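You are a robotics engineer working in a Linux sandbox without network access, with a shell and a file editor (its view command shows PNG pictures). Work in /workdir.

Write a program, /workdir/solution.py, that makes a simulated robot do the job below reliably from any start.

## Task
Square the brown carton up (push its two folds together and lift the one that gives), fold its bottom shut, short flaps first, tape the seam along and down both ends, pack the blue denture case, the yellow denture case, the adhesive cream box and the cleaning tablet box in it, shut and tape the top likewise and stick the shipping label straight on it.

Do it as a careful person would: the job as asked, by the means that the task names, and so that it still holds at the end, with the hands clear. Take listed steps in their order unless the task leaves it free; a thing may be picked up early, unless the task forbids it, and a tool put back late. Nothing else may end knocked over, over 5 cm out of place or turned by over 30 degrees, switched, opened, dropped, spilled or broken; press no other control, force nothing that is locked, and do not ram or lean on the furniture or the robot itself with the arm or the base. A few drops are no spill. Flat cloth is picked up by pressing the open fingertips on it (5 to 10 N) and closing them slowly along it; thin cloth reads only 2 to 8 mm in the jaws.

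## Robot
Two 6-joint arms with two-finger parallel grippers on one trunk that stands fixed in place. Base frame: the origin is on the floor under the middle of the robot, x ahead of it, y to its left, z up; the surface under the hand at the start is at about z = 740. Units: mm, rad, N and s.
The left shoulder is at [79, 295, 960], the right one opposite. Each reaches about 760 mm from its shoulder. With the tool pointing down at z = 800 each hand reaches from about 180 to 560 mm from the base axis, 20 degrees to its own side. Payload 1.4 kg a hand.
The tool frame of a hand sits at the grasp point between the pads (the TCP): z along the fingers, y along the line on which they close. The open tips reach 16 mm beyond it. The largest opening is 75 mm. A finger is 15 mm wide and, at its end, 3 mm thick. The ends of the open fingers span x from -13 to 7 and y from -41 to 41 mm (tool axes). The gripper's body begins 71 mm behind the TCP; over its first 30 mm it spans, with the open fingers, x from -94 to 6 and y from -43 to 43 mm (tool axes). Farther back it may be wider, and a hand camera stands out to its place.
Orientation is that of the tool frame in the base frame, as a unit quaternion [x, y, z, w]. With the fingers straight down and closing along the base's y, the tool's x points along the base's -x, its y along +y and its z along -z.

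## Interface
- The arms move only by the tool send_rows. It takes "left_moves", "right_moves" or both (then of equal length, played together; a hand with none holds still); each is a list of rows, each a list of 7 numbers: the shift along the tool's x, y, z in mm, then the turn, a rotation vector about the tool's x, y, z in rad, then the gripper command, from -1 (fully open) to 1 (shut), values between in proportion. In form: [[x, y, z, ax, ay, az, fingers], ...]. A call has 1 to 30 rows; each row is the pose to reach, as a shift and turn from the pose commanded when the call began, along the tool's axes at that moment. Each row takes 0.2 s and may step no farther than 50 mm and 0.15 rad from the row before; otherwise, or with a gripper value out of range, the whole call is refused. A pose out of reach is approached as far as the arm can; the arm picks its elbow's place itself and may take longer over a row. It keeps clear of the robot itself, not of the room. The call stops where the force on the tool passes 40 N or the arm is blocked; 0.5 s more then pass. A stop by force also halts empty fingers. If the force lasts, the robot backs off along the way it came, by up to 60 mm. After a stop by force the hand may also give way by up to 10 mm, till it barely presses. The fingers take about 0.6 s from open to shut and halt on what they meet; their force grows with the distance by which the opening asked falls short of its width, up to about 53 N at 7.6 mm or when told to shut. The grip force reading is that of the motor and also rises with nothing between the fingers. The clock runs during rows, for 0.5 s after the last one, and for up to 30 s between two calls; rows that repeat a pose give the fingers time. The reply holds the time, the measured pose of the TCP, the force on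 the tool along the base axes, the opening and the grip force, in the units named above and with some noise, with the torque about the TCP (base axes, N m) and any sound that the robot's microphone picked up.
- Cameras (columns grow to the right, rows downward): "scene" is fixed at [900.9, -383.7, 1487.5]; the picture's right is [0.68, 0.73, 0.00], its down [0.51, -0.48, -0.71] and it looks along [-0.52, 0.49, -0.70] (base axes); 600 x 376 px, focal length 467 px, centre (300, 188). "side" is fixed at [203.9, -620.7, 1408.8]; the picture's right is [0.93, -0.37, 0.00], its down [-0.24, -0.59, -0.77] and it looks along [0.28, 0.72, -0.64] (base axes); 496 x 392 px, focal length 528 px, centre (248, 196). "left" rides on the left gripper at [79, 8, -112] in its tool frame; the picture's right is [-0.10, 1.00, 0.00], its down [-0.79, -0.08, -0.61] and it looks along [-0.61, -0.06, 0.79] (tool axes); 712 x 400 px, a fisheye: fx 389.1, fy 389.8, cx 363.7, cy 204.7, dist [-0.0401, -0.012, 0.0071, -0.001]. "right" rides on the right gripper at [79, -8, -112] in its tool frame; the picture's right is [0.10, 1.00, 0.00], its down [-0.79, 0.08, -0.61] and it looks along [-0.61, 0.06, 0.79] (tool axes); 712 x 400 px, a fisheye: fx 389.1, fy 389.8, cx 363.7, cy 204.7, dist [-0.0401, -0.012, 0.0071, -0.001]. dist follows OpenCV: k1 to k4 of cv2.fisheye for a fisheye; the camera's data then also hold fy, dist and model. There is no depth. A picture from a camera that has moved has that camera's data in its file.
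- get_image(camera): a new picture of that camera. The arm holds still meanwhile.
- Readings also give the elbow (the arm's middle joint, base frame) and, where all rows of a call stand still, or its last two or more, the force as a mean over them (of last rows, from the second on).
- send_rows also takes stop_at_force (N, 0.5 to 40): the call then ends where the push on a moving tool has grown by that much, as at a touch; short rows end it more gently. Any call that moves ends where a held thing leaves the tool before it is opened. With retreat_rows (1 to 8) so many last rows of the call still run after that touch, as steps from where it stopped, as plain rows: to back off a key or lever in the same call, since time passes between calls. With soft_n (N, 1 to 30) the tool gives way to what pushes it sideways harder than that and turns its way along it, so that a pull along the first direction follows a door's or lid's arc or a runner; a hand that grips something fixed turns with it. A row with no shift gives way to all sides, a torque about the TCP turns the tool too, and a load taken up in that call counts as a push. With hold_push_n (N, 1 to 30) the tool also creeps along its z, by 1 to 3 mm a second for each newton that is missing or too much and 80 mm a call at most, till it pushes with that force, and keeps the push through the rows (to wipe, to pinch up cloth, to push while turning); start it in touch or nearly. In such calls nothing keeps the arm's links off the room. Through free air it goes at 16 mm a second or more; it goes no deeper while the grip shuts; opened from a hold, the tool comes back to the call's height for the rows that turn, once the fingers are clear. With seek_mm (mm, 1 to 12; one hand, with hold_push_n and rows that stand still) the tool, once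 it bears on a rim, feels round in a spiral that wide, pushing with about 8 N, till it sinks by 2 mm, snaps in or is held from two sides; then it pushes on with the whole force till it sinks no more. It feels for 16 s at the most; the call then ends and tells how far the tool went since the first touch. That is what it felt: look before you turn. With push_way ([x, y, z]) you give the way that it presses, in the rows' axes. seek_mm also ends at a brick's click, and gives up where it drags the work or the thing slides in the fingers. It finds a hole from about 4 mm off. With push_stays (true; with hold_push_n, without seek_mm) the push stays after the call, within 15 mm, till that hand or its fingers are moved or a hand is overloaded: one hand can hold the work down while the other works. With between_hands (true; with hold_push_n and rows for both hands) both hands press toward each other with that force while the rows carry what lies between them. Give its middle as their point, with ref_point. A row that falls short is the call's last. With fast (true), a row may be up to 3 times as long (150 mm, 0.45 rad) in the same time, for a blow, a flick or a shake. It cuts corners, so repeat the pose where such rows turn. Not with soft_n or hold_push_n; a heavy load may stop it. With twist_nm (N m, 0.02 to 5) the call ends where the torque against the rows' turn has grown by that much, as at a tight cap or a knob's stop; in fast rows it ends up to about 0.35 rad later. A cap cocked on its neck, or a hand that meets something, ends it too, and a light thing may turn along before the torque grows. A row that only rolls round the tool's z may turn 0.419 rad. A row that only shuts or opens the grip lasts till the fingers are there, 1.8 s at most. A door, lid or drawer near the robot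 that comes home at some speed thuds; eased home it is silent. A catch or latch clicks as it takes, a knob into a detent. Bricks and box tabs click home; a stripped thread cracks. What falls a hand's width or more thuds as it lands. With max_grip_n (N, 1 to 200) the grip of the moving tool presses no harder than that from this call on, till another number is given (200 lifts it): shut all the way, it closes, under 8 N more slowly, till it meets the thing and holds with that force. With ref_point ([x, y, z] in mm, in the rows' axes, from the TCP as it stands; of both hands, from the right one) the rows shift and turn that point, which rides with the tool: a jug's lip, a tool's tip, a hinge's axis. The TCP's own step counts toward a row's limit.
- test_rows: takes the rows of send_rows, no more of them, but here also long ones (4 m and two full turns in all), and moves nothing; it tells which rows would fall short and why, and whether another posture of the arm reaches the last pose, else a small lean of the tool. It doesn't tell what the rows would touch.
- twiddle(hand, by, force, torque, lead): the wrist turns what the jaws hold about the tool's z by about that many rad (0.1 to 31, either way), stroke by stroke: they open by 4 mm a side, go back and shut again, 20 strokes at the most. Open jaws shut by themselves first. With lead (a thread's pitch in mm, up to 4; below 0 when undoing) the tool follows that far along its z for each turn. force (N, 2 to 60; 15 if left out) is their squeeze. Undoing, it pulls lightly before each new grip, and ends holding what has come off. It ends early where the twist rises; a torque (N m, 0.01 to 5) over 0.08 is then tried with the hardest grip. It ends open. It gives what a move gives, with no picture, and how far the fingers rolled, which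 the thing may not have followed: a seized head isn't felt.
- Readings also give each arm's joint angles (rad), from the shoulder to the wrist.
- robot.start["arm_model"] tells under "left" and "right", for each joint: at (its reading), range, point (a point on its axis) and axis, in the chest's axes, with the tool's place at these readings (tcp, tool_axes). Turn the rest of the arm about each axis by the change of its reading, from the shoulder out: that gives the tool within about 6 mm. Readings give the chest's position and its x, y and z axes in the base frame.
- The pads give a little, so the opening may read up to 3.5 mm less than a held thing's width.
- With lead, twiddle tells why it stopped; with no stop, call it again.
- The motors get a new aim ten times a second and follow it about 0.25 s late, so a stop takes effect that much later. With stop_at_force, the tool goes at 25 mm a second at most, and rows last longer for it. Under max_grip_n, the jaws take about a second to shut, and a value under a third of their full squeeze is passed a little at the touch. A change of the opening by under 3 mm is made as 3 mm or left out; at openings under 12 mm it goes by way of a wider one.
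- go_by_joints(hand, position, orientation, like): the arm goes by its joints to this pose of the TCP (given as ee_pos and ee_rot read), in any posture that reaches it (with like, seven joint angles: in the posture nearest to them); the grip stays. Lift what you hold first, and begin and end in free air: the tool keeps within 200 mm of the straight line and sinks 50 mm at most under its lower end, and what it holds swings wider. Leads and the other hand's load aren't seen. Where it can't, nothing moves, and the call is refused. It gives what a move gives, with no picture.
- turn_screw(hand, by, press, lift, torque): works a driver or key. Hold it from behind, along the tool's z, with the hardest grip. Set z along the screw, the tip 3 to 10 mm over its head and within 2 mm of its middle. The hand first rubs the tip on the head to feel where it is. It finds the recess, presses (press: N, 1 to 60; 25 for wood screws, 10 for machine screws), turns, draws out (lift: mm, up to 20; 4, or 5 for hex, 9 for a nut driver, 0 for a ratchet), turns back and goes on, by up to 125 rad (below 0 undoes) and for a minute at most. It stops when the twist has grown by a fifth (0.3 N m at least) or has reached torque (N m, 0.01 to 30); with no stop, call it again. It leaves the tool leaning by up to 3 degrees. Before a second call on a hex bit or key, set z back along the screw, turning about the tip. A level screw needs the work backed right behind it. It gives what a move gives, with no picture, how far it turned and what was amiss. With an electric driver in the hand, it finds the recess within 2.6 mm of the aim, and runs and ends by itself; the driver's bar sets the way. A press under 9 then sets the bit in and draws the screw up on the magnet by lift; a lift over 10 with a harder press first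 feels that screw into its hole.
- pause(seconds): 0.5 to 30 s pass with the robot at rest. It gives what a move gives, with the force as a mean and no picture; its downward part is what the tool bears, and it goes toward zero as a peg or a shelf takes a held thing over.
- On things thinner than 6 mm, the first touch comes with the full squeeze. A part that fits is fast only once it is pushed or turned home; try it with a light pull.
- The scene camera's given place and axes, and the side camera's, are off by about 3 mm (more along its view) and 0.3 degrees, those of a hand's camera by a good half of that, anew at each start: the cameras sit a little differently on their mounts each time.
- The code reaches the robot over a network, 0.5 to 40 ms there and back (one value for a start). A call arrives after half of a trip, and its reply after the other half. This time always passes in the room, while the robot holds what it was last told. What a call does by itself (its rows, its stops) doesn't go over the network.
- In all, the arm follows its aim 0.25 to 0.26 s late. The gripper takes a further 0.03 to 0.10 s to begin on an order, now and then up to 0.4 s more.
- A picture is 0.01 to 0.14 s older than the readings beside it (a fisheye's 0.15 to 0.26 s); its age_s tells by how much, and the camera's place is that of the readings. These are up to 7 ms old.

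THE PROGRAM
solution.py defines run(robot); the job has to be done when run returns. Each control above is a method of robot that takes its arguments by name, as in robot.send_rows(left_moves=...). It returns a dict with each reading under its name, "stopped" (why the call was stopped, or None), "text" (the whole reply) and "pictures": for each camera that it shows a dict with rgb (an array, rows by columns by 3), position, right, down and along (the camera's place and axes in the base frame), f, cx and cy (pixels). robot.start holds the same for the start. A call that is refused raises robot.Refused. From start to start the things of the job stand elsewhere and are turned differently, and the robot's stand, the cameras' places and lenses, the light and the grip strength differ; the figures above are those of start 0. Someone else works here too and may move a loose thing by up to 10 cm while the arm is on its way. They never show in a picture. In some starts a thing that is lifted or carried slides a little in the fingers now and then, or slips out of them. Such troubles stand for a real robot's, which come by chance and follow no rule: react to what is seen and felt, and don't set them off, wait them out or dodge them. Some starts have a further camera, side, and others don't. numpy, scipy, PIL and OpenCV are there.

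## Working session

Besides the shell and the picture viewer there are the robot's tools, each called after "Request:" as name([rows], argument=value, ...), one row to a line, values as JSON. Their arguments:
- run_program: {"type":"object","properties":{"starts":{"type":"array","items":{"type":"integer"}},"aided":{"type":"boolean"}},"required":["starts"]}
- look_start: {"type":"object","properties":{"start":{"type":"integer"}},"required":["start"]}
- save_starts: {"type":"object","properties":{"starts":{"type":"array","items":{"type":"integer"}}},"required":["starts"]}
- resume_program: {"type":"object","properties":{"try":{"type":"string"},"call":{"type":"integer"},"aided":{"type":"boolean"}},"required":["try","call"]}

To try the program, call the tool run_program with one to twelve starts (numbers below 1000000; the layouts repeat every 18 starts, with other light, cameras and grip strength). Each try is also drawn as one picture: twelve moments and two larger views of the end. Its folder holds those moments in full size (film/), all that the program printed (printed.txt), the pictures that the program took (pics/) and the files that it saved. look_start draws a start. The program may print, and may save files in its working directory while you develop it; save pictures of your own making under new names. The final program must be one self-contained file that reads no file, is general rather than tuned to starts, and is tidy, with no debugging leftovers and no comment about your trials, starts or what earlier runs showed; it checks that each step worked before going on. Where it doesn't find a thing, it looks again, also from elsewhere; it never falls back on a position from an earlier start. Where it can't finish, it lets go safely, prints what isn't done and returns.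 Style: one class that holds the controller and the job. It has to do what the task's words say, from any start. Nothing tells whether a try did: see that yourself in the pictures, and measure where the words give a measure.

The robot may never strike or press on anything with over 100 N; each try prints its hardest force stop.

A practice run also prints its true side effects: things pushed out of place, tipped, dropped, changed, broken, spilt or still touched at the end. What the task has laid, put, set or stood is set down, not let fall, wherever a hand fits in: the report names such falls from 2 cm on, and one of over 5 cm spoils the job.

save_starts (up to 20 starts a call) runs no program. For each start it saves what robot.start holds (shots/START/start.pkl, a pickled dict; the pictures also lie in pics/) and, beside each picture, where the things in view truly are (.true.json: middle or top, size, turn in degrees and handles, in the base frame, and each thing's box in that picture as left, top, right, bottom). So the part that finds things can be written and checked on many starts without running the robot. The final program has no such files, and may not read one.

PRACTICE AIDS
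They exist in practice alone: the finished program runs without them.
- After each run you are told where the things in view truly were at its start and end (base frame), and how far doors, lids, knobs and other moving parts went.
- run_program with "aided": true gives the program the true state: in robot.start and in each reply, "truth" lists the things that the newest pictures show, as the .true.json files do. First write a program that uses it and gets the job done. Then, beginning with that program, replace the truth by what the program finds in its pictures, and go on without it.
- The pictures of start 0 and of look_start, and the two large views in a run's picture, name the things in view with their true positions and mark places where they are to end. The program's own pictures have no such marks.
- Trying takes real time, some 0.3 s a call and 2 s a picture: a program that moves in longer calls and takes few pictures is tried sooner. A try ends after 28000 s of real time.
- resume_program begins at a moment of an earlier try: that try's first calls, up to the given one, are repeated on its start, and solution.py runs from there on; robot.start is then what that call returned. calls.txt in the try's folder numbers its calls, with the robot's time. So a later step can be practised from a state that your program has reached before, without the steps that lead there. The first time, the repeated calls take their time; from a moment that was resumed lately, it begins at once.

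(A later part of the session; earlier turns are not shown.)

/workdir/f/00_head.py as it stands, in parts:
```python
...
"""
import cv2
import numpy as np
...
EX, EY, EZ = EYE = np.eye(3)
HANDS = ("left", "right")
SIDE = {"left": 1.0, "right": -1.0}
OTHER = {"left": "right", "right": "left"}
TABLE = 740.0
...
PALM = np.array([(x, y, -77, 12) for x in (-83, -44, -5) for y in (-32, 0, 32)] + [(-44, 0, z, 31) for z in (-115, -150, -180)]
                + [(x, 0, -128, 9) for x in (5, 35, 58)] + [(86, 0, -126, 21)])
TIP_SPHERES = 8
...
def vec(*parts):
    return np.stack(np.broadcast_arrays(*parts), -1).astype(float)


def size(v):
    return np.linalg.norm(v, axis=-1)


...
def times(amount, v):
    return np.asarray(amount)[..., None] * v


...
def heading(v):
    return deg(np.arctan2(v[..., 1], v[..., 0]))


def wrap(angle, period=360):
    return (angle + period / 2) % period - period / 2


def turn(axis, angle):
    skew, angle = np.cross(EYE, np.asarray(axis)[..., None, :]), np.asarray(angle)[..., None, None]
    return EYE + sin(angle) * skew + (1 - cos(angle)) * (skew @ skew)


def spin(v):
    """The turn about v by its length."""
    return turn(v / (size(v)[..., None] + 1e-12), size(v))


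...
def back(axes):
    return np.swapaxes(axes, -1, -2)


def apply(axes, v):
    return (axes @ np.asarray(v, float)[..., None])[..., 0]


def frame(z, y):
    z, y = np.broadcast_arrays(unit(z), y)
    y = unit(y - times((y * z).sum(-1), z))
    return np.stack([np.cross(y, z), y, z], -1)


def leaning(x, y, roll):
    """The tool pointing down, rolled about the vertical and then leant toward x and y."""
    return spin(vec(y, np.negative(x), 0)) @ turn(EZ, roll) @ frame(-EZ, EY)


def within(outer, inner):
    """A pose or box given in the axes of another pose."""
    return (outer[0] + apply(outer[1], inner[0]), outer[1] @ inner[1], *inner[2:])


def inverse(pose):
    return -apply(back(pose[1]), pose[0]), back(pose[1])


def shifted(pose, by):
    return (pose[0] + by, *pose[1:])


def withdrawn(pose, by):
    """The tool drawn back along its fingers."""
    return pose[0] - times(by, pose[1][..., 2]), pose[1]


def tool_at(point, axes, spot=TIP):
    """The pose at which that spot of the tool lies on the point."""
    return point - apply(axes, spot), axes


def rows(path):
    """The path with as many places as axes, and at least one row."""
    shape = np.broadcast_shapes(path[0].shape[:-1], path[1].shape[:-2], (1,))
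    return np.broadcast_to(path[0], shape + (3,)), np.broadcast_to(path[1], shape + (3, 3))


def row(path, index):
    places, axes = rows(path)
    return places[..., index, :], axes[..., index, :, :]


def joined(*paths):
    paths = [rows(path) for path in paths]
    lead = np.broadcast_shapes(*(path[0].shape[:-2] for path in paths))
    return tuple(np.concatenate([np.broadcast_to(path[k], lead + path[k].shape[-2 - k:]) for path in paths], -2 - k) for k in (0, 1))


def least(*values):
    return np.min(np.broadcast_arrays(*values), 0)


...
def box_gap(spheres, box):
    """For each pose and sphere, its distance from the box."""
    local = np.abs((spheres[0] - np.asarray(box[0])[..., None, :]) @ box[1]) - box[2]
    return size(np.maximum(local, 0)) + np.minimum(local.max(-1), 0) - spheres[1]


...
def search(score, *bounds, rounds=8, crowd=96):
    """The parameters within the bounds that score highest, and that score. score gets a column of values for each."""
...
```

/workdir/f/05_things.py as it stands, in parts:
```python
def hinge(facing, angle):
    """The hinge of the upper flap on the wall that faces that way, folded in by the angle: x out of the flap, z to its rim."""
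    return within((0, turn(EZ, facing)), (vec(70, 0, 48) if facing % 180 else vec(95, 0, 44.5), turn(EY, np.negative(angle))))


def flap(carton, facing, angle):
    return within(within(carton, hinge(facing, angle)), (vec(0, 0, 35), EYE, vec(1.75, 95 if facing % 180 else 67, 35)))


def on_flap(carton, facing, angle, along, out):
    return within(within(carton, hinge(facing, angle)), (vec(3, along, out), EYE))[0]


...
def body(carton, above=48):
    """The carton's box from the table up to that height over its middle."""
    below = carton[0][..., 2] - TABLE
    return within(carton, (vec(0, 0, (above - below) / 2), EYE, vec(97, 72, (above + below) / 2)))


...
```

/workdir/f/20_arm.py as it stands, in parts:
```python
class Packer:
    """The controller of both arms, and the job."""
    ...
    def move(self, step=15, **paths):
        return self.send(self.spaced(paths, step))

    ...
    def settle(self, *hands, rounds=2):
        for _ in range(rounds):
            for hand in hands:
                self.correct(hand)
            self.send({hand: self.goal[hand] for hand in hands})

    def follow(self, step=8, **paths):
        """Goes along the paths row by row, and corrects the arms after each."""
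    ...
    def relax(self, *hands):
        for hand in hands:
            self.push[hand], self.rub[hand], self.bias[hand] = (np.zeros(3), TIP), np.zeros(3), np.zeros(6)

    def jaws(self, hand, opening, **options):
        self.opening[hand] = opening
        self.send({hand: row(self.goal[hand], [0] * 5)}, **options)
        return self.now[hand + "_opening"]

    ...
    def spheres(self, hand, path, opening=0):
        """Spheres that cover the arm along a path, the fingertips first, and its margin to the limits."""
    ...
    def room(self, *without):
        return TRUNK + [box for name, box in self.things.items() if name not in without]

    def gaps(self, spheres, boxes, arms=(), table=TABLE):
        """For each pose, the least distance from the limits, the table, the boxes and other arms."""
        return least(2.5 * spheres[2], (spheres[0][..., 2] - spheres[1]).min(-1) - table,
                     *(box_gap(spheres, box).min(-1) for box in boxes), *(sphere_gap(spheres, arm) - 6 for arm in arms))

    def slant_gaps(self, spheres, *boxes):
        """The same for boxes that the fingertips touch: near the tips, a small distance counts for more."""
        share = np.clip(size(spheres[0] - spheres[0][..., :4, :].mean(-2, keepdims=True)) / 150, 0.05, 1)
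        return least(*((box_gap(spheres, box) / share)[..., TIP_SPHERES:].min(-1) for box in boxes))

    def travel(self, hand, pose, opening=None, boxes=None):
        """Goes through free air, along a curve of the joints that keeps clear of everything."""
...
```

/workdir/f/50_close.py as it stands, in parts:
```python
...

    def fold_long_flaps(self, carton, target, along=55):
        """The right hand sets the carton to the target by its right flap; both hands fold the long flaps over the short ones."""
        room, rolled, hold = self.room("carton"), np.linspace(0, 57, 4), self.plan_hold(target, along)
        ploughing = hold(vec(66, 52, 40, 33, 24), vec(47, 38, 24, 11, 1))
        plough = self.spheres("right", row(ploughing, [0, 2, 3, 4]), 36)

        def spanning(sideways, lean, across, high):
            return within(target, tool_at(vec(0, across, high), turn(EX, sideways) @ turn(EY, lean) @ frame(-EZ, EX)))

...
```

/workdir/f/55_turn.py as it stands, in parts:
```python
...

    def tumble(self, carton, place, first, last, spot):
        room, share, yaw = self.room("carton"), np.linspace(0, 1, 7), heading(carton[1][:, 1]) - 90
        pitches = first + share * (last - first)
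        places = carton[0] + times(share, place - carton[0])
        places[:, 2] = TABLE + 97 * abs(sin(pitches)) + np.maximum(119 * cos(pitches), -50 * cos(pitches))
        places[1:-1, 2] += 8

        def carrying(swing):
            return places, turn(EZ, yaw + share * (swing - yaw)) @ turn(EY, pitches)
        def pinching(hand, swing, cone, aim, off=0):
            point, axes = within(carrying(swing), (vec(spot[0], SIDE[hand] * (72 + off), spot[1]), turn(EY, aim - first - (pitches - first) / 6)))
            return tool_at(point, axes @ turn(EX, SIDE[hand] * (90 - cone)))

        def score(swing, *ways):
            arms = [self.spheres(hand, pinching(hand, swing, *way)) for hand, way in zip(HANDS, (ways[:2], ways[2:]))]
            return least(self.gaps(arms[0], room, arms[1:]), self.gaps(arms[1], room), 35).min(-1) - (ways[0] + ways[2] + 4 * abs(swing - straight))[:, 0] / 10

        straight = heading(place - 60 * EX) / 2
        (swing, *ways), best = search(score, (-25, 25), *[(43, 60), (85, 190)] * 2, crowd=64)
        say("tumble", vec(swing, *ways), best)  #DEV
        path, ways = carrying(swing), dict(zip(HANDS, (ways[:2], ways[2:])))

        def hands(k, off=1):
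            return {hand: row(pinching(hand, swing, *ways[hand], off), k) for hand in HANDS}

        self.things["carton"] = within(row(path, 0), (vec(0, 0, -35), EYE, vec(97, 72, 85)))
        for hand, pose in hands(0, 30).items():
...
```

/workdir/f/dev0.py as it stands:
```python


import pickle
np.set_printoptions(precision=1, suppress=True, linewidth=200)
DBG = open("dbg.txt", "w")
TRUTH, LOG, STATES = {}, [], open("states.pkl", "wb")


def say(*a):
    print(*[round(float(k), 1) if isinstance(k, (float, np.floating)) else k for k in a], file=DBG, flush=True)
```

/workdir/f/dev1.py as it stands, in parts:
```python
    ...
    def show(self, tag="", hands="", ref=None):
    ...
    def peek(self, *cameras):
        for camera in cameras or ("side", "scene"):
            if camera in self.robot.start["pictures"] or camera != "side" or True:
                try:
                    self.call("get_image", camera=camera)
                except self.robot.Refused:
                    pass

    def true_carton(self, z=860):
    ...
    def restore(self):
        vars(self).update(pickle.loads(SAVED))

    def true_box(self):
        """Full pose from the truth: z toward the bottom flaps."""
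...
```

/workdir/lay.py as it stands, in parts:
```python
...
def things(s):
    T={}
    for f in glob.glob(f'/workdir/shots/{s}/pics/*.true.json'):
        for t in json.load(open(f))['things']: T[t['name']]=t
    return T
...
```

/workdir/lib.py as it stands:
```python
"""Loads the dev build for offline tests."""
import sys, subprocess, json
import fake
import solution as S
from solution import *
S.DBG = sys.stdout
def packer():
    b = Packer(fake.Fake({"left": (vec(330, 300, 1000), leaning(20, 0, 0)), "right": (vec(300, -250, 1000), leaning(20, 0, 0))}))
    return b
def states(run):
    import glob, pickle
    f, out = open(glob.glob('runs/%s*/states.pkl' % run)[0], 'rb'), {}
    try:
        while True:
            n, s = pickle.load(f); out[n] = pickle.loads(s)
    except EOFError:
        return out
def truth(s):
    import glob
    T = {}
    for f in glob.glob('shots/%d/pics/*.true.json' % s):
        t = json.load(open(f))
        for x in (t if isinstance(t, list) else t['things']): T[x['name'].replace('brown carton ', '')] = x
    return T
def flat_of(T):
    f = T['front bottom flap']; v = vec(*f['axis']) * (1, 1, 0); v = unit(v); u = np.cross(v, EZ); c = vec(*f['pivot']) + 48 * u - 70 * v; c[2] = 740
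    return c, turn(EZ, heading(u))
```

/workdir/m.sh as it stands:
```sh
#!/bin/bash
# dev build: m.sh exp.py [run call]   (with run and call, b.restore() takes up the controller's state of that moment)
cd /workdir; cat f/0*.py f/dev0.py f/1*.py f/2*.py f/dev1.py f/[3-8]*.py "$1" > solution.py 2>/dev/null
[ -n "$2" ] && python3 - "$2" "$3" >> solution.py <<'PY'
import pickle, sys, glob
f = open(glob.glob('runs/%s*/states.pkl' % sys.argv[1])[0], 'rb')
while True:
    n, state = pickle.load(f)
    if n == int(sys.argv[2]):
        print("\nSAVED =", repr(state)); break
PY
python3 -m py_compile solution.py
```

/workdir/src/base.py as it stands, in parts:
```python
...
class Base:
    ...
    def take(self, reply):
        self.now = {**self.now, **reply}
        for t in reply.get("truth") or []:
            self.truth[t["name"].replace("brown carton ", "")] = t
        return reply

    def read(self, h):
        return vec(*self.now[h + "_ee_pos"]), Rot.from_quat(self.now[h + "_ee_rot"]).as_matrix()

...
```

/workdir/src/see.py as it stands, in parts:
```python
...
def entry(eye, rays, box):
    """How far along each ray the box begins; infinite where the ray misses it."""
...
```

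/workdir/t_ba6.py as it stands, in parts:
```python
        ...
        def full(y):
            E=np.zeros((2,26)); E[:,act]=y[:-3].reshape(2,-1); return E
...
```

```bash
cd /workdir && sed -i 's/for x in (5, 35, 58)\] + \[(86/for x in (5, 20, 35, 50, 63)] + [(86/' f/00_head.py && cat >> f/05_things.py <<'E'


GOODS = {"blue denture case": vec(78, 58, 36), "yellow denture case": vec(78, 58, 36), "cleaning tablet box": vec(70, 45, 34),
         "adhesive cream box": vec(105, 30, 24)}
CORNERS = vec(*np.meshgrid((-1, 1), (-1, 1), (-1, 1), indexing="ij")).reshape(8, 3)


def walls(carton):
    """The open carton's sides, with their upright flaps."""
    return [within(within(carton, hinge(facing, 0)), (vec(1, 0, -12), EYE, vec(2, 97 if facing % 180 else 72, 82))) for facing in (0, 90, 180, 270)]


def goods_grip(half, along, lean):
    """The jaws across the top of a box, leaning along its length."""
    return tool_at(vec(along, 0, half[2] - 15), turn(EY, lean) @ frame(-EZ, EY))


def resting(place, axes, half):
    """A tilted box with its lowest corner at the place's height."""
    return place + times(apply(np.abs(axes), half)[..., 2], EZ), axes
E
cat >> lib.py <<'E'
def layout(s):
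    b = packer(); T = truth(s); flat = flat_of(T)
    for n in GOODS:
        b.things[n] = vec(*T[n]['centre']), turn(EZ, T[n]['yaw']), GOODS[n] / 2
    L = T['shipping label']; R = turn(EZ, L['yaw']); d = R[:, 1] * np.sign(R[:, 1] @ flat[1][:, 0])
    b.label = vec(*L['centre']), turn(EZ, heading(d))
    b.things['feeder'] = within(b.label, (vec(13, 0, -37), EYE, vec(72, 60, 38)))
    g = T.get('red tape gun'); b.gun = (vec(*g['centre']), turn(EZ, g['yaw'])) if g else within(flat, (vec(45, 282, 29), turn(EZ, 5)))
    b.things['gun'] = (*b.gun, vec(153, 62, 29))
    b.things['wall'] = within(flat, (vec(0, 885, 400), EYE, vec(2000, 500, 1000)))
    b.things['leaflet'] = within(flat, (vec(380, 0, 130), EYE, vec(100, 400, 135)))
    b.flat = flat
    return b
E
echo "def run(robot): pass" > x0.py; ./m.sh x0.py; cat > t_pack.py <<'E'
from lib import *
b = layout(5)
def place_plan(hand, carton, half, slot, flip):
    corners = np.c_[CORNERS * (half - 3), np.full(8, 3)]
    t = np.linspace(0, 1, 7)
    def path(along, lean, tilt, pitch, drop, ea, ec):
        share = 1 - t
        return within(carton, resting(vec(slot[0] * share + t * ea, slot[1] * share + t * ec, (slot[2] + drop) * share + t * 135), turn(EZ, slot[3] + flip) @ spin(vec(tilt * (1 - t / 2), pitch, 0)), half))
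    def score(along, lean, tilt, pitch, drop, *e):
        item = path(along, lean, tilt, pitch, drop, *e)
        arm = b.spheres(hand, within(item, goods_grip(half, along, lean)), 2 * half[1] + 8)
        held = item[0][..., None, :] + corners[:, :3] @ back(item[1]), corners[:, 3]
        fall = item[0][:, 0, 2] - carton[0][2] - slot[2] - half[2]
        return least(b.gaps(arm, b.room() + walls(carton)), *(box_gap(held, w).min(-1) + 4 for w in walls(carton)), 12).min(-1) - np.maximum(fall - 12, 0) - (abs(along) / 8 + abs(lean) / 20 + abs(tilt) / 20 + abs(pitch) / 20)[:, 0]
    return search(score, (-15, 15), (-40, 40), (-30, 30), (-15, 15), (2, 15), (-50, 50), (-30, 30), crowd=64)
for psi in (0, 33, 60, 90):
    carton = vec(385, 60, 790), turn(EZ, psi)
    print("psi", psi)
    for name, half, slot in (("A+", vec(39, 29, 18), (52, 0, -42, 90)), ("A-", vec(39, 29, 18), (-52, 0, -42, 90)), ("B-+", vec(39, 29, 18), (-28, 29, -42, 0)), ("B--", vec(39, 29, 18), (-28, -29, -42, 0)), ("B++", vec(39, 29, 18), (28, 29, -42, 0)), ("B+-", vec(39, 29, 18), (28, -29, -42, 0)), ("C", vec(52, 15, 12), (-5, 0, -6, 90))):
        out = []
        for hand in HANDS:
            r = [(place_plan(hand, carton, half, slot, flip), flip) for flip in (0, 180)]
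            (x, s), flip = max(r, key=lambda k: k[0][1])
            out.append("%s %d %s %.0f" % (hand[0], flip, x.round()[:5], s))
        print("  ", name, *out)
E
time python3 t_pack.py
```

```text
psi 0
   A+ l 0 [ -0.   4. -12.  -4.   3.] -5 r 0 [ -3. -32. -17.   1.   2.] -2
   A- l 180 [ -1. -34. -17.   1.   3.] -2 r 0 [ -1. -28.  17.  -4.   2.] -2
   B-+ l 0 [-6. -7. 17.  1.  6.] -3 r 0 [-5.  1. 18. -2.  2.] 1
   B-- l 0 [ -8.  -0. -19.   1.   3.] 2 r 0 [  0. -29. -17.  -2.   3.] -3
   B++ l 0 [ -0. -10.  -3.   5.   7.] -10 r 0 [-8.  1. 11. -1.  2.] -10
   B+- l 0 [ 12. -12. -17.   3.   2.] -5 r 0 [ -0. -33. -14.   1.   4.] -8
   C l 180 [ -6. -21.   0.  -0.  10.] 10 r 0 [ -6. -20.   0.  -1.   9.] 10
psi 33
   A+ l 180 [ -4. -28.  18.  -4.   3.] -2 r 0 [ -2. -34. -17.   2.   3.] -1
   A- l 180 [ -0. -32. -18.  -1.   2.] -2 r 0 [ -2. -24.  12.   1.   6.] -8
   B-+ l 0 [  0. -11.  17.   0.   9.] -6 r 0 [ -3. -10.  18.   0.  10.] -5
   B-- l 0 [ -7.  -0. -19.   0.   4.] 2 r 0 [ -1. -32. -18.   1.   2.] -1
   B++ l 180 [ -0.  -1. -12.  -3.   4.] -6 r 0 [  1. -22.  -2.  -4.   5.] -11
   B+- l 180 [-9.  0. 19.  1.  2.] 2 r 0 [ -4. -28. -13.  -1.   3.] -8
   C l 180 [ -6. -21.   0.  -0.  10.] 10 r 0 [ -5. -22.  -0.  -0.  11.] 10
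psi 60
   A+ l 180 [  1. -36.  17.   2.   4.] -3 r 0 [ -0. -34. -17.   1.   3.] -2
   A- l 180 [ -4. -31. -18.  -1.   3.] -1 r 180 [ -0. -31. -12.  -0.   4.] -7
   B-+ l 0 [ 0. -3. -3.  6.  7.] -9 r 0 [  4. -34.  18.  -0.   3.] -3
   B-- l 0 [ -7.  -0. -19.   0.   4.] 2 r 0 [ -1. -32. -18.   0.   3.] -2
   B++ l 180 [  4. -11. -14.  -1.   5.] -5 r 0 [  1. -22.  -2.  -4.   5.] -11
   B+- l 180 [-9. -0. 19.  1.  3.] 2 r 0 [ -0. -29. -13.  -3.   3.] -8
   C l 180 [ -6. -21.   0.  -0.  10.] 10 r 180 [ -5. -21.   0.  -1.   9.] 10
psi 90
   A+ l 180 [  1. -36.  17.   2.   4.] -3 r 180 [  3. -30.  16.  -4.   2.] -3
   A- l 180 [ -4. -31. -18.  -1.   3.] -1 r 180 [ -1. -34. -19.   2.   3.] -2
   B-+ l 0 [ 5. 12. 12. -4.  4.] -9 r 0 [-12. -15.  16.   2.   4.] -4
   B-- l 180 [-2.  1. 15. -2.  3.] -5 r 0 [ -2. -31. -18.   0.   2.] -2
   B++ l 180 [ -1. -33. -17.   2.   3.] -4 r 0 [  0. -10.  -2.   4.   6.] -10
   B+- l 180 [-10.   3.  19.  -2.   2.] 2 r 0 [ -0. -29. -13.  -3.   3.] -8
   C l 180 [ -6. -21.   0.  -0.  10.] 10 r 180 [ -6. -21.   0.  -0.  10.] 10
real	0m32.912s
user	0m32.759s
sys	0m0.340s
```

```bash
cd /workdir && python3 - <<'E'
s=open('f/05_things.py').read()
i=s.index('def goods_grip'); j=s.index('def resting')
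s=s[:i]+s[j:]
s=s.replace('''CORNERS =''','''# Where each lies in the carton: along, across, the height under it, and its turn.
SLOTS = dict(zip(GOODS, ((52, 0, -42, 90), (-28, -29, -42, 0), (-28, 35, -42, 0), (-8, 0, -6, 90))))
CORNERS =''')
open('f/05_things.py','w').write(s)
E
cat > f/70_pack.py <<'E'

    # Packing

    def plan_carry(self, name, laying, bounds, boxes, slant):
        """The best way to pick a box up, with the jaws slanting by that much at most, and to bring it down the path that laying gives."""
        box, room, plans = self.things[name], self.room(name), []
        half, wide = box[2], min(75, 2 * box[2][1] + 24)
        for hand, facing, flip in itertools.product(HANDS, (0, 180), (0, 180)):
            def paths(along, lean, tilt, twist, *way):
                grip = tool_at(vec(along, 0, half[2] - 12 - abs(tilt) * half[1] / 90), turn(EY, lean) @ frame(-EZ, EY))
                taking = within((box[0], box[1] @ turn(EZ, facing + twist) @ turn(EX, tilt)), grip)
                laid = laying(flip, tilt, *way)
                return joined(withdrawn(taking, 60), taking, shifted(taking, 60 * EZ)), within(laid, grip), laid

            def score(along, lean, tilt, twist, *way):
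                taking, placing, laid = paths(along, lean, tilt, twist, *way)
                corners = laid[0][..., None, :] + CORNERS * half @ back(laid[1]), np.zeros(8)
                return least(self.gaps(self.spheres(hand, taking, wide), room, table=TABLE - 8).min(-1) - 2, 12,
                             self.gaps(self.spheres(hand, placing, 2 * half[1] + 8), boxes, table=TABLE - 8).min(-1),
                             *(box_gap(corners, other).min((-1, -2)) + 4 for other in boxes)) \
                    - (abs(along) / 8 + abs(lean) / 30 + abs(tilt) / 4 + abs(twist) / 6)[:, 0]

            if size((box[0] - vec(60, 300 * SIDE[hand], 0))[:2]) < 720:
                way, best = search(score, (-15, 15), (-55, 55), (-slant, slant), (-12, 12), *bounds, crowd=64, rounds=10)
                plans.append((best, hand, *paths(*way)))
                self.last = getattr(self, "last", []) + [(round(best), hand[0], facing, flip, way.round())]  #DEV
        return max(plans, key=lambda plan: plan[0])

    def plan_packing(self, name, carton):
        (along, across, floor, yaw), half, out = SLOTS[name], GOODS[name] / 2, np.linspace(0, 1, 6)

        def laying(flip, slant, tilt, pitch, *entry):
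            axes = turn(EZ, yaw + flip) @ spin(vec(tilt * (1 - out / 2), pitch, 0))
            low = np.maximum(apply(np.abs(axes), half)[..., 2] + 2, half[2] + 15 - 7 * (floor > -40))
            return within(carton, (vec(along + out * (entry[0] - along), across + out * (entry[1] - across), low + floor + out * (135 - floor)), axes))

        return self.plan_carry(name, laying, [(-27, 27), (-10, 10), (-50, 50), (-30, 30)], self.room(name, "carton") + walls(carton), 6)

    def plan_fetching(self, name, carton):
        """A way to set a box down beside the carton, where it is easier to take."""
        half = GOODS[name] / 2

        def laying(flip, slant, x, y, yaw):
            yaw = yaw + heading(vec(x - 60, y - 300 * np.sign(y - carton[0][1]), 0))
            return resting(vec(x, y, TABLE + vec(2, 60)), turn(EZ, yaw + flip) @ turn(EX, slant / 2), half)

        x, y = carton[0][:2]
        return self.plan_carry(name, laying, [(x - 60, x + 120), (y - 260, y + 260), (-30, 30)], [grown(box, 15) for box in self.room(name)], 20)
E
sed -i 's/^import cv2/import itertools\n\nimport cv2/' f/00_head.py; python3 - <<'E'
s=open('/workdir/f/00_head.py').read()
s=s.replace('''def withdrawn(''','''def grown(box, by):
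    return box[0], box[1], box[2] + by


def withdrawn(''')
open('/workdir/f/00_head.py','w').write(s)
E
./m.sh x0.py; cat > t_pack.py <<'E'
from lib import *
import sys
for s in range(int(sys.argv[1]), 18, 2):
    b = layout(s)
    l = (vec(385, 50, 740) - b.flat[0]) @ b.flat[1]
    P = within(b.flat, (vec(np.clip(l[0], -35, 20), np.clip(l[1], -65, 20), 50), EYE))[0]
    carton = P, turn(EZ, heading(P - 60 * EX) / 2 + 3)
    b.things['carton'] = body(carton, 118)
    print(s, P.round())
    for name in GOODS:
        b.last = []
        plan = b.plan_packing(name, carton)
        out = ["  ", name[:4], *max(b.last, key=lambda k: k[0])]
        if plan[0] < 2:
            b.last = []
            plan = b.plan_fetching(name, carton)
            out += ["FETCH", *max(b.last, key=lambda k: k[0])]
            p, R = row(plan[4], 0); b.things[name] = vec(p[0], p[1], TABLE + GOODS[name][2] / 2), turn(EZ, heading(R[:, 0])), GOODS[name] / 2
            b.last = []; b.plan_packing(name, carton); out += ["->", *max(b.last, key=lambda k: k[0])[:2]]
        print(*out)
        del b.things[name]
E
(time python3 t_pack.py 0 > /tmp/a.txt) 2>&1 | grep real & python3 t_pack.py 1 > /tmp/b.txt; wait; cat /tmp/a.txt /tmp/b.txt | sed -E 's/\.([] ])/\1/g; s/  +/ /g; s/-0\b/0/g'
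```

```text
real	3m15.936s
0 [428 49 790]
 blue -3 l 180 180 [ -2 -37 4 7 18 5 -46 13] FETCH 8 l 0 0 [ 11 3 -10 1 493 214 13] -> 0 l
 yell -14 l 180 180 [ 1 44 -5 9 -16 3 -41 -17] FETCH 4 l 0 0 [ -5 -41 16 4 536 232 14] -> 5 l
 clea 1 r 0 0 [-12 -32 0 0 20 4 48 -24] FETCH 12 r 0 0 [ -3 0 0 0 396 -141 -28] -> 0 l
 adhe 11 r 180 0 [ 0 -14 0 0 -1 -10 -10 -1]
2 [374 52 790]
 blue -2 l 180 180 [ -2 -33 -5 -3 19 -1 30 21] FETCH 7 l 0 180 [ -1 8 12 8 429 -128 -13] -> 1 r
 yell -28 l 0 0 [ 0 -16 0 -12 23 -5 -43 6] FETCH -28 l 0 0 [ -15 -25 -20 -12 416 -205 -28] -> 3 l
 clea -1 r 0 0 [-5 -4 -1 10 17 -5 -2 25] FETCH 6 r 0 0 [ -3 -5 0 6 396 -109 -26] -> 2 r
 adhe 11 l 180 180 [ -1 -31 0 -1 1 8 1 -9]
4 [442 44 790]
 blue -24 l 180 0 [-15 41 -6 12 -22 1 29 -24] FETCH -3 l 0 0 [ 9 -29 19 2 498 216 19] -> 0 l
 yell -3 r 0 0 [ 13 -38 0 9 -19 -1 10 8] FETCH 3 r 0 0 [ -6 -32 12 1 556 -94 15] -> 0 r
 clea -2 r 180 0 [ 6 -42 0 -6 20 6 -18 24] FETCH 4 r 180 0 [ -13 -42 0 -9 499 -100 -10] -> 0 r
 adhe 11 l 180 180 [ -4 -21 0 -1 7 -1 23 -2]
6 [381 127 790]
 blue 0 l 0 180 [-13 -27 2 3 18 -1 -21 2] FETCH 11 l 180 0 [ 0 0 -5 0 330 287 22] -> -3 l
 yell -9 l 0 0 [ 15 3 6 4 -18 -4 -31 16] FETCH -7 l 180 0 [ 7 40 -4 4 336 276 26] -> 7 l
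 clea 0 r 0 0 [-15 -15 0 3 17 3 -22 -19] FETCH 11 l 0 0 [ -2 -24 0 -1 500 316 -21] -> 0 l
 adhe 11 l 180 180 [ 0 -14 0 0 5 -10 10 -2]
8 [383 94 790]
 blue -1 l 180 180 [ 0 -35 -5 -5 20 2 30 8] FETCH 10 l 0 0 [ 0 18 6 0 428 287 8] -> 0 l
 yell 0 l 0 0 [ -1 -17 6 4 -18 10 -23 -1] FETCH 9 l 0 0 [ 0 -15 9 0 494 304 30] -> 7 l
 clea -3 l 0 0 [ 0 -41 3 0 24 10 8 17] FETCH 10 l 0 0 [ 0 -49 0 3 461 279 23] -> 0 l
 adhe 11 r 0 0 [ 0 -14 0 0 -1 -10 -10 -1]
10 [385 50 790]
 blue 1 l 180 180 [-13 -28 0 0 17 0 -14 5] FETCH 11 l 180 0 [ -2 -32 0 0 397 -116 -6] -> 1 l
 yell -7 r 180 0 [ 0 -46 -6 -1 -15 10 50 -19] FETCH 8 l 0 0 [ 3 -17 12 0 505 239 29] -> 7 l
 clea -2 l 0 0 [ 7 -39 2 -1 21 4 -10 17] FETCH 9 l 0 0 [ -7 -45 -1 0 484 218 20] -> 0 l
 adhe 11 r 180 0 [ -4 -19 0 0 -5 -4 -27 7]
12 [329 248 790]
 blue -1 l 0 180 [ -9 -25 5 0 21 -5 37 -25] FETCH 10 l 0 180 [ 0 1 8 0 316 29 10] -> 0 l
 yell 1 l 180 0 [ 0 0 -6 1 -19 8 7 15] FETCH 10 l 180 0 [ 0 4 -9 0 304 396 30] -> 5 l
 clea -1 l 0 0 [-15 -26 0 -1 17 7 0 -8] FETCH 10 l 180 0 [ 0 12 6 1 319 437 -5] -> 1 l
 adhe 7 r 180 0 [ 5 -28 0 2 -12 -10 -50 -4]
14 [385 50 790]
 blue 0 l 0 180 [-11 -28 2 0 19 -1 35 -25] FETCH 11 l 180 0 [ 0 6 -4 1 342 207 22] -> 0 l
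 yell 0 l 180 0 [ 1 12 -4 8 -20 -4 -15 13] FETCH 9 l 180 0 [ 0 4 -11 0 335 199 28] -> 6 l
 clea -5 r 0 0 [ -1 -31 -6 -10 25 0 22 19] FETCH 6 l 0 0 [ -2 19 -17 5 437 206 29] -> 1 l
 adhe 10 r 0 0 [ -6 -28 0 0 9 2 -3 -6]
16 [385 50 790]
 blue 1 l 180 180 [ -8 -24 0 -1 23 -6 36 16] FETCH 10 l 180 0 [ 0 -35 0 4 391 -118 -6] -> 1 r
 yell -1 l 180 0 [ 8 15 -2 -9 -21 -9 -2 -12] FETCH 10 l 0 0 [ -2 -37 1 4 394 -112 -7] -> 6 l
 clea 0 r 0 0 [ 2 1 6 7 18 -4 -23 -15] FETCH 10 r 180 0 [ -2 -26 -4 0 367 -134 30] -> 2 r
 adhe 7 r 0 0 [ -6 -9 0 -12 -1 -10 15 13]
1 [424 61 790]
 blue -18 l 180 180 [ 8 -55 -6 -12 21 -10 13 30] FETCH 3 l 0 0 [ 11 4 18 1 465 256 7] -> 0 l
 yell -4 l 0 0 [ -2 -36 6 11 -18 4 -36 20] FETCH 8 l 0 0 [ 0 -41 11 0 544 268 27] -> 7 l
 clea -18 r 180 0 [ 2 -44 6 12 -27 -6 33 9] FETCH -2 r 0 180 [ 3 28 -18 -5 434 211 11] -> 1 l
 adhe 11 r 180 0 [ 0 -16 0 0 -5 -9 -19 -8]
3 [376 85 790]
 blue -3 l 180 180 [ 1 -32 -6 -11 19 -2 50 13] FETCH 9 l 0 0 [ 0 0 12 0 411 293 5] -> 0 l
 yell 5 l 0 0 [ -5 -10 3 -2 -21 9 1 -4]
 clea -17 l 180 0 [ 0 -55 1 2 -2 -10 50 -22] FETCH -12 l 180 0 [-12 -53 5 0 496 220 -24] -> 0 l
 adhe 10 l 0 180 [ -7 -30 0 0 11 5 -20 -6]
5 [385 50 790]
 blue 0 l 0 180 [-13 -28 1 2 17 0 -25 0] FETCH 11 l 180 0 [ 0 1 -5 0 355 222 21] -> 0 l
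 yell -31 l 180 0 [ 2 6 -4 12 -10 -5 32 15] FETCH -27 l 0 0 [ 11 -3 -16 7 360 262 -14] -> 7 l
 clea -3 r 180 0 [ 0 -24 -5 -4 23 -7 49 28] FETCH 6 l 180 0 [ -3 24 -17 -4 385 253 -15] -> 1 l
 adhe 11 r 180 0 [ 0 -15 0 0 -4 -9 -12 4]
7 [415 40 790]
 blue -19 l 0 0 [ 5 35 -6 12 5 9 -42 28] FETCH -2 l 0 0 [ 0 -3 -20 0 355 -148 -22] -> 1 l
 yell -13 l 0 0 [ -2 -55 5 12 -17 -5 -23 -6] FETCH -7 r 180 0 [ -15 -26 -20 -12 471 -140 -26] -> 0 r
 clea 3 r 180 0 [ 0 2 3 1 18 -5 -50 -27]
 adhe 11 r 180 0 [ 0 -16 0 0 -4 -10 -8 -4]
9 [449 51 790]
 blue -3 l 180 180 [ 5 -35 6 6 17 -1 -50 16] FETCH 6 l 0 0 [ -3 11 -10 -1 395 198 24] -> 0 l
 yell -16 l 0 0 [ 0 -54 6 12 -24 -10 15 18] FETCH 0 l 0 0 [ 0 -45 20 3 542 234 15] -> 1 l
 clea -14 r 180 0 [ 0 -47 5 1 -27 5 38 5] FETCH 6 r 180 0 [ 1 -43 12 11 457 -97 1] -> 0 r
 adhe 11 r 0 0 [ -1 -15 0 0 -6 -9 -17 6]
11 [427 75 790]
 blue -1 l 0 180 [-11 -30 2 10 17 1 -43 3] FETCH 10 l 180 0 [ 0 9 -8 0 389 232 23] -> 0 l
 yell -4 l 0 0 [ 0 -38 6 10 -18 5 -2 15] FETCH 8 l 0 0 [ 0 -40 11 0 543 277 28] -> 6 l
 clea -12 l 180 180 [ 5 26 -5 9 -26 6 -38 16] FETCH 6 l 0 0 [ -8 -55 7 6 456 275 15] -> -1 l
 adhe 11 r 0 0 [ 0 -14 0 0 -3 -10 -25 0]
13 [387 50 790]
 blue 0 l 0 180 [-15 -30 2 -1 18 3 39 -18] FETCH 7 l 0 0 [-10 -33 6 10 424 234 12] -> 0 l
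 yell -24 l 0 0 [ 2 -26 6 11 2 5 0 7] FETCH 5 l 180 0 [ 2 1 -18 9 328 -160 -12] -> 5 l
 clea -28 l 0 0 [ 15 -33 -4 -12 -8 -6 39 -10] FETCH -19 r 0 0 [ 12 -41 20 12 453 -159 29] -> 5 r
 adhe -13 l 180 180 [ -5 -53 5 5 -25 -7 29 12] FETCH -9 r 0 0 [ 15 14 -9 12 414 -186 4] -> 11 r
15 [333 44 790]
 blue -2 l 180 180 [ -1 -27 -6 9 18 -6 -1 -1] FETCH 5 l 0 0 [ -7 7 4 0 345 222 10] -> -2 l
 yell -13 l 0 0 [ 0 -18 -6 -11 9 8 21 10] FETCH -6 l 0 0 [ -14 -24 -17 -11 370 -216 -30] -> 0 r
 clea 3 r 0 0 [-10 -13 1 5 20 10 -39 -8]
 adhe 11 l 0 180 [ 0 -16 -1 0 -5 -9 -3 -7]
17 [388 9 790]
 blue -4 l 0 180 [ -9 -37 5 11 18 8 -31 25] FETCH 5 l 180 180 [ -13 23 -11 6 388 -146 -19] -> 1 r
 yell -1 r 180 0 [ 1 -39 -1 -4 -18 6 18 12] FETCH 10 r 180 0 [ 0 -39 -4 0 381 -251 30] -> -1 r
 clea -2 r 180 0 [ -5 -17 -6 -10 17 10 17 21] FETCH 9 r 0 0 [ 0 -10 10 0 429 -158 -24] -> 4 r
 adhe 10 r 0 0 [ 0 -39 -2 0 9 9 -10 0]
```

```bash
cd /workdir && sed -i 's/self.room(name, "carton") + walls(carton), 6)/self.room(name, "carton") + [grown(wall, -2) for wall in walls(carton)], 6)/' f/70_pack.py && ./m.sh x0.py && cat > t_pack.py <<'E'
from lib import *
import sys
CFG = {"a": (3, ((52, 0, -42, 90), (-28, -29, -42, 0), (-28, 33, -42, 0), (-8, 0, -6, 90))),
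       "b": (90, ((50, 0, -42, 90), (-28, -29, -42, 0), (-28, 33, -42, 0), (-8, 0, -6, 90))),
       "c": (90, ((28, -29, -42, 0), (-50, 0, -42, 90), (28, 33, -42, 0), (8, 0, -6, 90))),
       "d": (45, ((50, 0, -42, 90), (-28, -29, -42, 0), (-28, 33, -42, 0), (-8, 0, -6, 90)))}
for key in sys.argv[1]:
  psi, slots = CFG[key]; SLOTS.update(zip(GOODS, slots))
  for s in (0, 1, 2, 3, 4, 5, 6, 7, 9, 12, 13, 15):
    b = layout(s)
    l = (vec(330, 50, 740) - b.flat[0]) @ b.flat[1]
    P = within(b.flat, (vec(np.clip(l[0], -70, 20), np.clip(l[1], -55, 40), 50), EYE))[0]
    carton = P, turn(EZ, heading(P - 60 * EX) / 2 + psi)
    b.things['carton'] = body(carton, 118)
    out = [key, s]
    for name in GOODS:
        plan = b.plan_packing(name, carton)
        out += ["| %s%d" % (plan[1][0], plan[0])]
        if plan[0] < -2:
            plan = b.plan_fetching(name, carton)
            p, R = row(plan[4], 0); b.things[name] = vec(p[0], p[1], TABLE + GOODS[name][2] / 2), turn(EZ, heading(R[:, 0])), GOODS[name] / 2
            out += ["F%d>%d" % (plan[0], b.plan_packing(name, carton)[0])]
        del b.things[name]
    print(*out, flush=True)
E
python3 t_pack.py ab > /tmp/a.txt & python3 t_pack.py cd > /tmp/b.txt; wait; cat /tmp/a.txt /tmp/b.txt
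```

```text
a 0 | l0 | l-13 F4>1 | r5 | r10
a 1 | l-17 F5>3 | l-2 F7>8 | r-14 F0>6 | r11
a 2 | l0 | l-11 F-2>7 | r6 | r11
a 3 | l0 | l6 | l-36 F-12>-1 | l10
a 4 | l-23 F0>-1 | r0 | r-1 | r11
a 5 | l2 | l0 | r0 | r11
a 6 | l2 | l5 | r4 | r11
a 7 | l-17 F-1>0 | l-20 F-7>0 | r5 | r10
a 9 | l0 | l-12 F0>7 | l-10 F9>2 | r11
a 12 | l1 | l1 | l1 | l4
a 13 | l1 | l-24 F5>4 | l-12 F-3>7 | r-10 F-8>10
a 15 | l0 | l-17 F-4>6 | r7 | r11
b 0 | l0 | l-10 F2>0 | r-1 | r11
b 1 | l-17 F5>2 | l-7 F7>0 | r-11 F7>3 | r11
b 2 | l0 | l-5 F-7>5 | r2 | r11
b 3 | l-4 F8>1 | l-5 F10>2 | l-13 F-12>-3 | l3
b 4 | l-25 F-4>2 | r0 | r0 | r11
b 5 | l0 | l-4 F7>0 | r2 | r11
b 6 | l0 | l-1 | r1 | l11
b 7 | l-18 F-2>0 | l-23 F3>3 | r3 | r11
b 9 | l0 | l-15 F3>3 | r-11 F4>2 | r10
b 12 | l0 | l0 | l-3 F9>-1 | l8
b 13 | l-4 F7>2 | l-24 F5>0 | l-5 F8>1 | l-11 F-7>10
b 15 | l-1 | l-23 F-17>8 | r2 | r11
c 0 | l3 | l-9 F2>-1 | l2 | r10
c 1 | l-17 F5>8 | l0 | r-14 F7>-4 | r11
c 2 | l3 | l-3 F-7>0 | l3 | r11
c 3 | l-1 | l2 | l-13 F-12>4 | l3
c 4 | l-23 F-4>8 | r1 | r-5 F4>-5 | r10
c 5 | l5 | l0 | l0 | r11
c 6 | l6 | l0 | l3 | r11
c 7 | l-17 F-2>8 | l-11 F3>2 | r-5 F11>0 | r11
c 9 | l3 | l-11 F3>2 | r-8 F4>0 | r11
c 12 | l5 | l-1 | l1 | l8
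c 13 | l1 | l-23 F5>0 | l0 | r-10 F-7>10
c 15 | l3 | l-23 F-17>2 | r-4 F10>-3 | r11
d 0 | l0 | l-9 F5>8 | r2 | r11
d 1 | l-17 F5>2 | l-2 F7>8 | r-11 F7>4 | r11
d 2 | l0 | l-4 F-1>5 | r4 | r11
d 3 | l0 | l7 | l-16 F-11>0 | l9
d 4 | l-25 F3>0 | r0 | r-1 | l8
d 5 | l2 | l-5 F3>8 | r2 | r11
d 6 | l2 | l5 | r3 | l11
d 7 | l-19 F-2>-1 | l-15 F-5>3 | r3 | r10
d 9 | l0 | l-9 F0>4 | r-11 F8>3 | r10
d 12 | l0 | l1 | l-1 | l9
d 13 | l1 | l-24 F4>2 | l-7 F7>5 | r-10 F-8>11
d 15 | l0 | l-19 F-14>0 | r4 | r11
```

```bash
cd /workdir && cat >> f/70_pack.py <<'E'

    def carry(self, name, plan):
        """Carries a box as planned; tells whether it stayed in the jaws."""
        _, hand, taking, placing, laid = plan
        half = GOODS[name] / 2
        self.park(OTHER[hand])
        self.travel(hand, row(taking, 0), min(75, 2 * half[1] + 24))
        self.follow(20, **{hand: withdrawn(row(taking, 1), 22)})
        self.move(5, **{hand: row(taking, 1)})
        self.settle(hand, rounds=1)
        self.show("at " + name, hand[0], self.things[name])  #DEV
        held = abs(self.jaws(hand, 0, max_grip_n=12) - 2 * half[1]) < 9
        say("width", self.now[hand + "_opening"], self.now[hand + "_grip_force"])  #DEV
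        if not held:
            self.jaws(hand, 75)
            self.move(**{hand: row(taking, 0)})
            return False
        del self.things[name]
        self.carried[hand] = np.c_[within(within(inverse(row(placing, 0)), row(laid, 0)), (CORNERS * (half - 8), EYE))[0], np.full(8, 12)]
        self.move(**{hand: row(taking, 2)})
        self.travel(hand, row(placing, -1))
        held = self.now[hand + "_opening"] > 2 * half[1] - 9
        if held:
            self.settle(hand, rounds=1)
            for k in range(len(rows(placing)[0]) - 2, -1, -1):
                self.move(9, **{hand: row(placing, k)})
                self.show("down", hand[0]); say("     item", vec(*TRUTH[name]["centre"]) - row(laid, k)[0], TRUTH[name]["tilt"])  #DEV
            self.peek("scene", hand)  #DEV
            self.jaws(hand, 2 * half[1] + 8, max_grip_n=200)
            self.move(12, **{hand: placing})
        self.carried[hand] = np.zeros((0, 4))
        return held

    def park(self, hand):
        pose = vec(300, 330 * SIDE[hand], 1020), leaning(25, 0, 0)
        if size(self.goal[hand][0] - pose[0]) > 20:
            self.travel(hand, pose)

    def pack(self):
        for name in GOODS:
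            for _ in range(2):
                carton = self.true_carton(790)
                self.things["carton"] = body(carton, 118)
                self.things[name] = vec(*TRUTH[name]["centre"]), turn(EZ, TRUTH[name]["yaw"]), GOODS[name] / 2
                say(name, (self.things[name][0] - carton[0]) @ carton[1], TRUTH[name]["tilt"], wrap(TRUTH[name]["yaw"] - heading(carton[1][:, 0]), 180), "carton", carton[0], heading(carton[1][:, 0]))  #DEV
                if box_gap((self.things[name][0][None], 0), self.things["carton"]) < 0:
                    del self.things[name]
                    break
                plan = self.plan_packing(name, carton)
                say("plan", plan[:2])  #DEV
                self.carry(name, plan)
E
python3 - <<'E'
s=open('/workdir/f/55_turn.py').read()
s=s.replace("def tumble(self, carton, place, first, last, spot):","def tumble(self, carton, place, first, last, spot, skew=0):")
s=s.replace("straight = heading(place - 60 * EX) / 2","straight = heading(place - 60 * EX) / 2 + skew").replace("search(score, (-25, 25),","search(score, (straight - 25, straight + 25),")
open('/workdir/f/55_turn.py','w').write(s)
s=open('/workdir/f/50_close.py').read()
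s=s.replace('''    def fold_long_flaps(''','''    def fold_short_flaps(self, carton):
        """A hand to each flap, so that their pushes cancel. They go well past level, as the card springs back."""
        room, folding = self.room("carton") + [flap(carton, side, 0) for side in (90, -90)], np.linspace(-22, 122, 9)
        facing = {"left": 0, "right": 180}

        def pushing(hand, x, y, roll, dx, dy):
            share = np.linspace(0, 1, 9)
            return tool_at(on_flap(carton, facing[hand], folding, 0, 50), leaning(x + share * dx, y + share * dy, roll))

        def score(*ways):
            arms = [self.spheres(hand, pushing(hand, *way)) for hand, way in zip(HANDS, (ways[:5], ways[5:]))]
            return least(self.gaps(arms[0], room, arms[1:]), self.gaps(arms[1], room), 25,
                         *(self.slant_gaps(arm, flap(carton, 0, folding), flap(carton, 180, folding)) for arm in arms)).min(-1) \\
                - np.abs(vec(*ways[3:5], *ways[8:])).sum((-1, -2)) / 50

        ways, best = search(score, *[(-40, 60), (-60, 60), (-180, 180), (-30, 30), (-30, 30)] * 2, rounds=24)
        say("pair", ways, best)  #DEV
        paths = {hand: pushing(hand, *way) for hand, way in zip(HANDS, (ways[:5], ways[5:]))}
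        self.things["carton"] = body(carton, 118)
        for hand in HANDS:
            self.travel(hand, shifted(row(paths[hand], 0), 12 * SIDE[hand] * carton[1][:, 0]), 0)
        self.settle(*HANDS, rounds=1)
        for k in range(9):
            self.follow(20, **{hand: row(path, k) for hand, path in paths.items()})
            self.show("short %d" % folding[k])  #DEV
        self.relax(*HANDS)
        self.move(12, **{hand: row(path, [6, 4, 2, 0]) for hand, path in paths.items()})
        self.show("shorts free")  #DEV

    def fold_long_flaps(''')
open('/workdir/f/50_close.py','w').write(s)
E
cat > x5.py <<'E'


def run(robot):
    b = Packer(robot); b.restore()
    for old, new in zip(("blue", "yellow", "tablets", "cream"), GOODS):
        b.things[new] = b.things.pop(old)
    carton = b.true_box()
    carton = within(carton, (np.zeros(3), turn(EZ, 180 * (carton[1][1, 1] < 0))))
    b.tumble(carton, vec(340, 50, 790), 180, 180, (0, -30), 35)
    b.pack()
    b.peek(); b.show("packed")
    b.fold_short_flaps(b.true_carton(790))
    b.peek()
E
./m.sh x5.py 067 452 && echo ok
```

```text
ok
```

Request:
resume_program(try="067_start5", call=452, aided=true)

```text
start 5: the program ran to its end; ended at 738 s after 146 calls; force stops 6, the hardest at 54 N; side effects: pk carton left top is still touched; picture: runs/068_start5/film.png
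truly, at the start (base frame, mm): blue denture case middle [568.0, 219.0, 758.0], turned -82.0 degrees; brown carton inside top [348.0, 178.0, 813.0], turned -86.0 degrees; yellow denture case middle [569.0, 84.0, 758.0], turned 11.0 degrees; adhesive cream box middle [366.0, -171.0, 752.0], turned 144.0 degrees; cleaning tablet box middle [573.0, -31.0, 757.0], turned -102.0 degrees; shipping label middle [530.0, -160.0, 815.0], turned -86.0 degrees; brown carton left bottom flap middle [308.0, 200.0, 748.0], turned to 0.0 degrees (shut 90.0, open 0.0); brown carton left wall middle [388.0, 206.0, 748.0], turned to 2.0 degrees (shut 90.0, open 0.0); brown carton front bottom flap middle [306.0, 175.0, 742.0], turned to 0.0 degrees (shut 90.0, open 0.0); brown carton left top flap middle [468.0, 211.0, 748.0], turned to 0.0 degrees (shut 90.0, open 0.0); brown carton front top flap middle [474.0, 187.0, 742.0], turned to 0.0 degrees (shut 90.0, open 0.0); brown carton back bottom flap middle [316.0, 35.0, 751.0], turned to 0.0 degrees (shut 90.0, open 0.0); brown carton back wall middle [400.0, 41.0, 751.0], turned to 178.0 degrees (shut 90.0, open 0.0); red tape gun middle [418.0, 395.0, 769.0], turned 9.0 degrees; brown carton right bottom flap middle [322.0, 10.0, 744.0], turned to -0.0 degrees (shut 90.0, open 0.0); brown carton right wall middle [402.0, 16.0, 744.0], turned to 2.0 degrees (shut 90.0, open 0.0)
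truly, at the end (base frame, mm): brown carton middle [308.0, 109.0, 790.0], turned 36.0 degrees; blue denture case middle [407.0, 81.0, 765.0], turned 123.0 degrees; adhesive cream box middle [345.0, 56.0, 793.0], turned -51.0 degrees; cleaning tablet box middle [306.0, 74.0, 764.0], turned -141.0 degrees; shipping label middle [530.0, -160.0, 815.0], turned -86.0 degrees; brown carton left top flap middle [274.0, -3.0, 870.0], turned to 1.4 degrees (shut 90.0, open 0.0); brown carton right top flap middle [430.0, 109.0, 870.0], turned to 1.5 degrees (shut 90.0, open 0.0); brown carton left wall middle [273.0, -4.0, 790.0], turned to 87.3 degrees (shut 90.0, open 0.0); brown carton right wall middle [431.0, 109.0, 790.0], turned to 87.3 degrees (shut 90.0, open 0.0); brown carton back top flap middle [394.0, 0.0, 873.0], turned to 8.1 degrees (shut 90.0, open 0.0); brown carton front top flap middle [308.0, 109.0, 874.0], turned to 0.6 degrees (shut 90.0, open 0.0); brown carton right bottom flap middle [403.0, 87.0, 745.0], turned to 89.8 degrees (shut 90.0, open 0.0); brown carton back wall middle [396.0, -4.0, 790.0], turned to 92.7 degrees (shut 90.0, open 0.0); brown carton front bottom flap middle [328.0, 80.0, 742.0], turned to 90.1 degrees (shut 90.0, open 0.0); brown carton back bottom flap middle [376.0, 25.0, 742.0], turned to 90.1 degrees (shut 90.0, open 0.0); red tape gun middle [427.0, 358.0, 769.0], turned -51.0 degrees
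truly, parts that move: brown carton left bottom flap turns from 90 (shut) to 0 (open) degrees: 0 at the start, 0 to 90 on the way, 89.8 at the end; brown carton left wall turns from 90 (shut) to 0 (open) degrees: 2 at the start, 2 to 87.3 on the way, 87.3 at the end; brown carton front bottom flap turns from 90 (shut) to 0 (open) degrees: 0 at the start, 0 to 90.2 on the way, 90.1 at the end; brown carton left top flap turns from 90 (shut) to 0 (open) degrees: 0 at the start, -1.2 to 2.9 on the way, 1.4 at the end; brown carton front top flap turns from 90 (shut) to 0 (open) degrees: 0 at the start, 0 to 5.7 on the way, 0.6 at the end; brown carton back bottom flap turns from 90 (shut) to 0 (open) degrees: 0 at the start, 0 to 90.3 on the way, 90.1 at the end; brown carton back wall turns from 90 (shut) to 0 (open) degrees: 178 at the start, 92.7 to 178 on the way, 92.7 at the end; brown carton right bottom flap turns from 90 (shut) to 0 (open) degrees: -0 at the start, -0 to 90 on the way, 89.8 at the end
```

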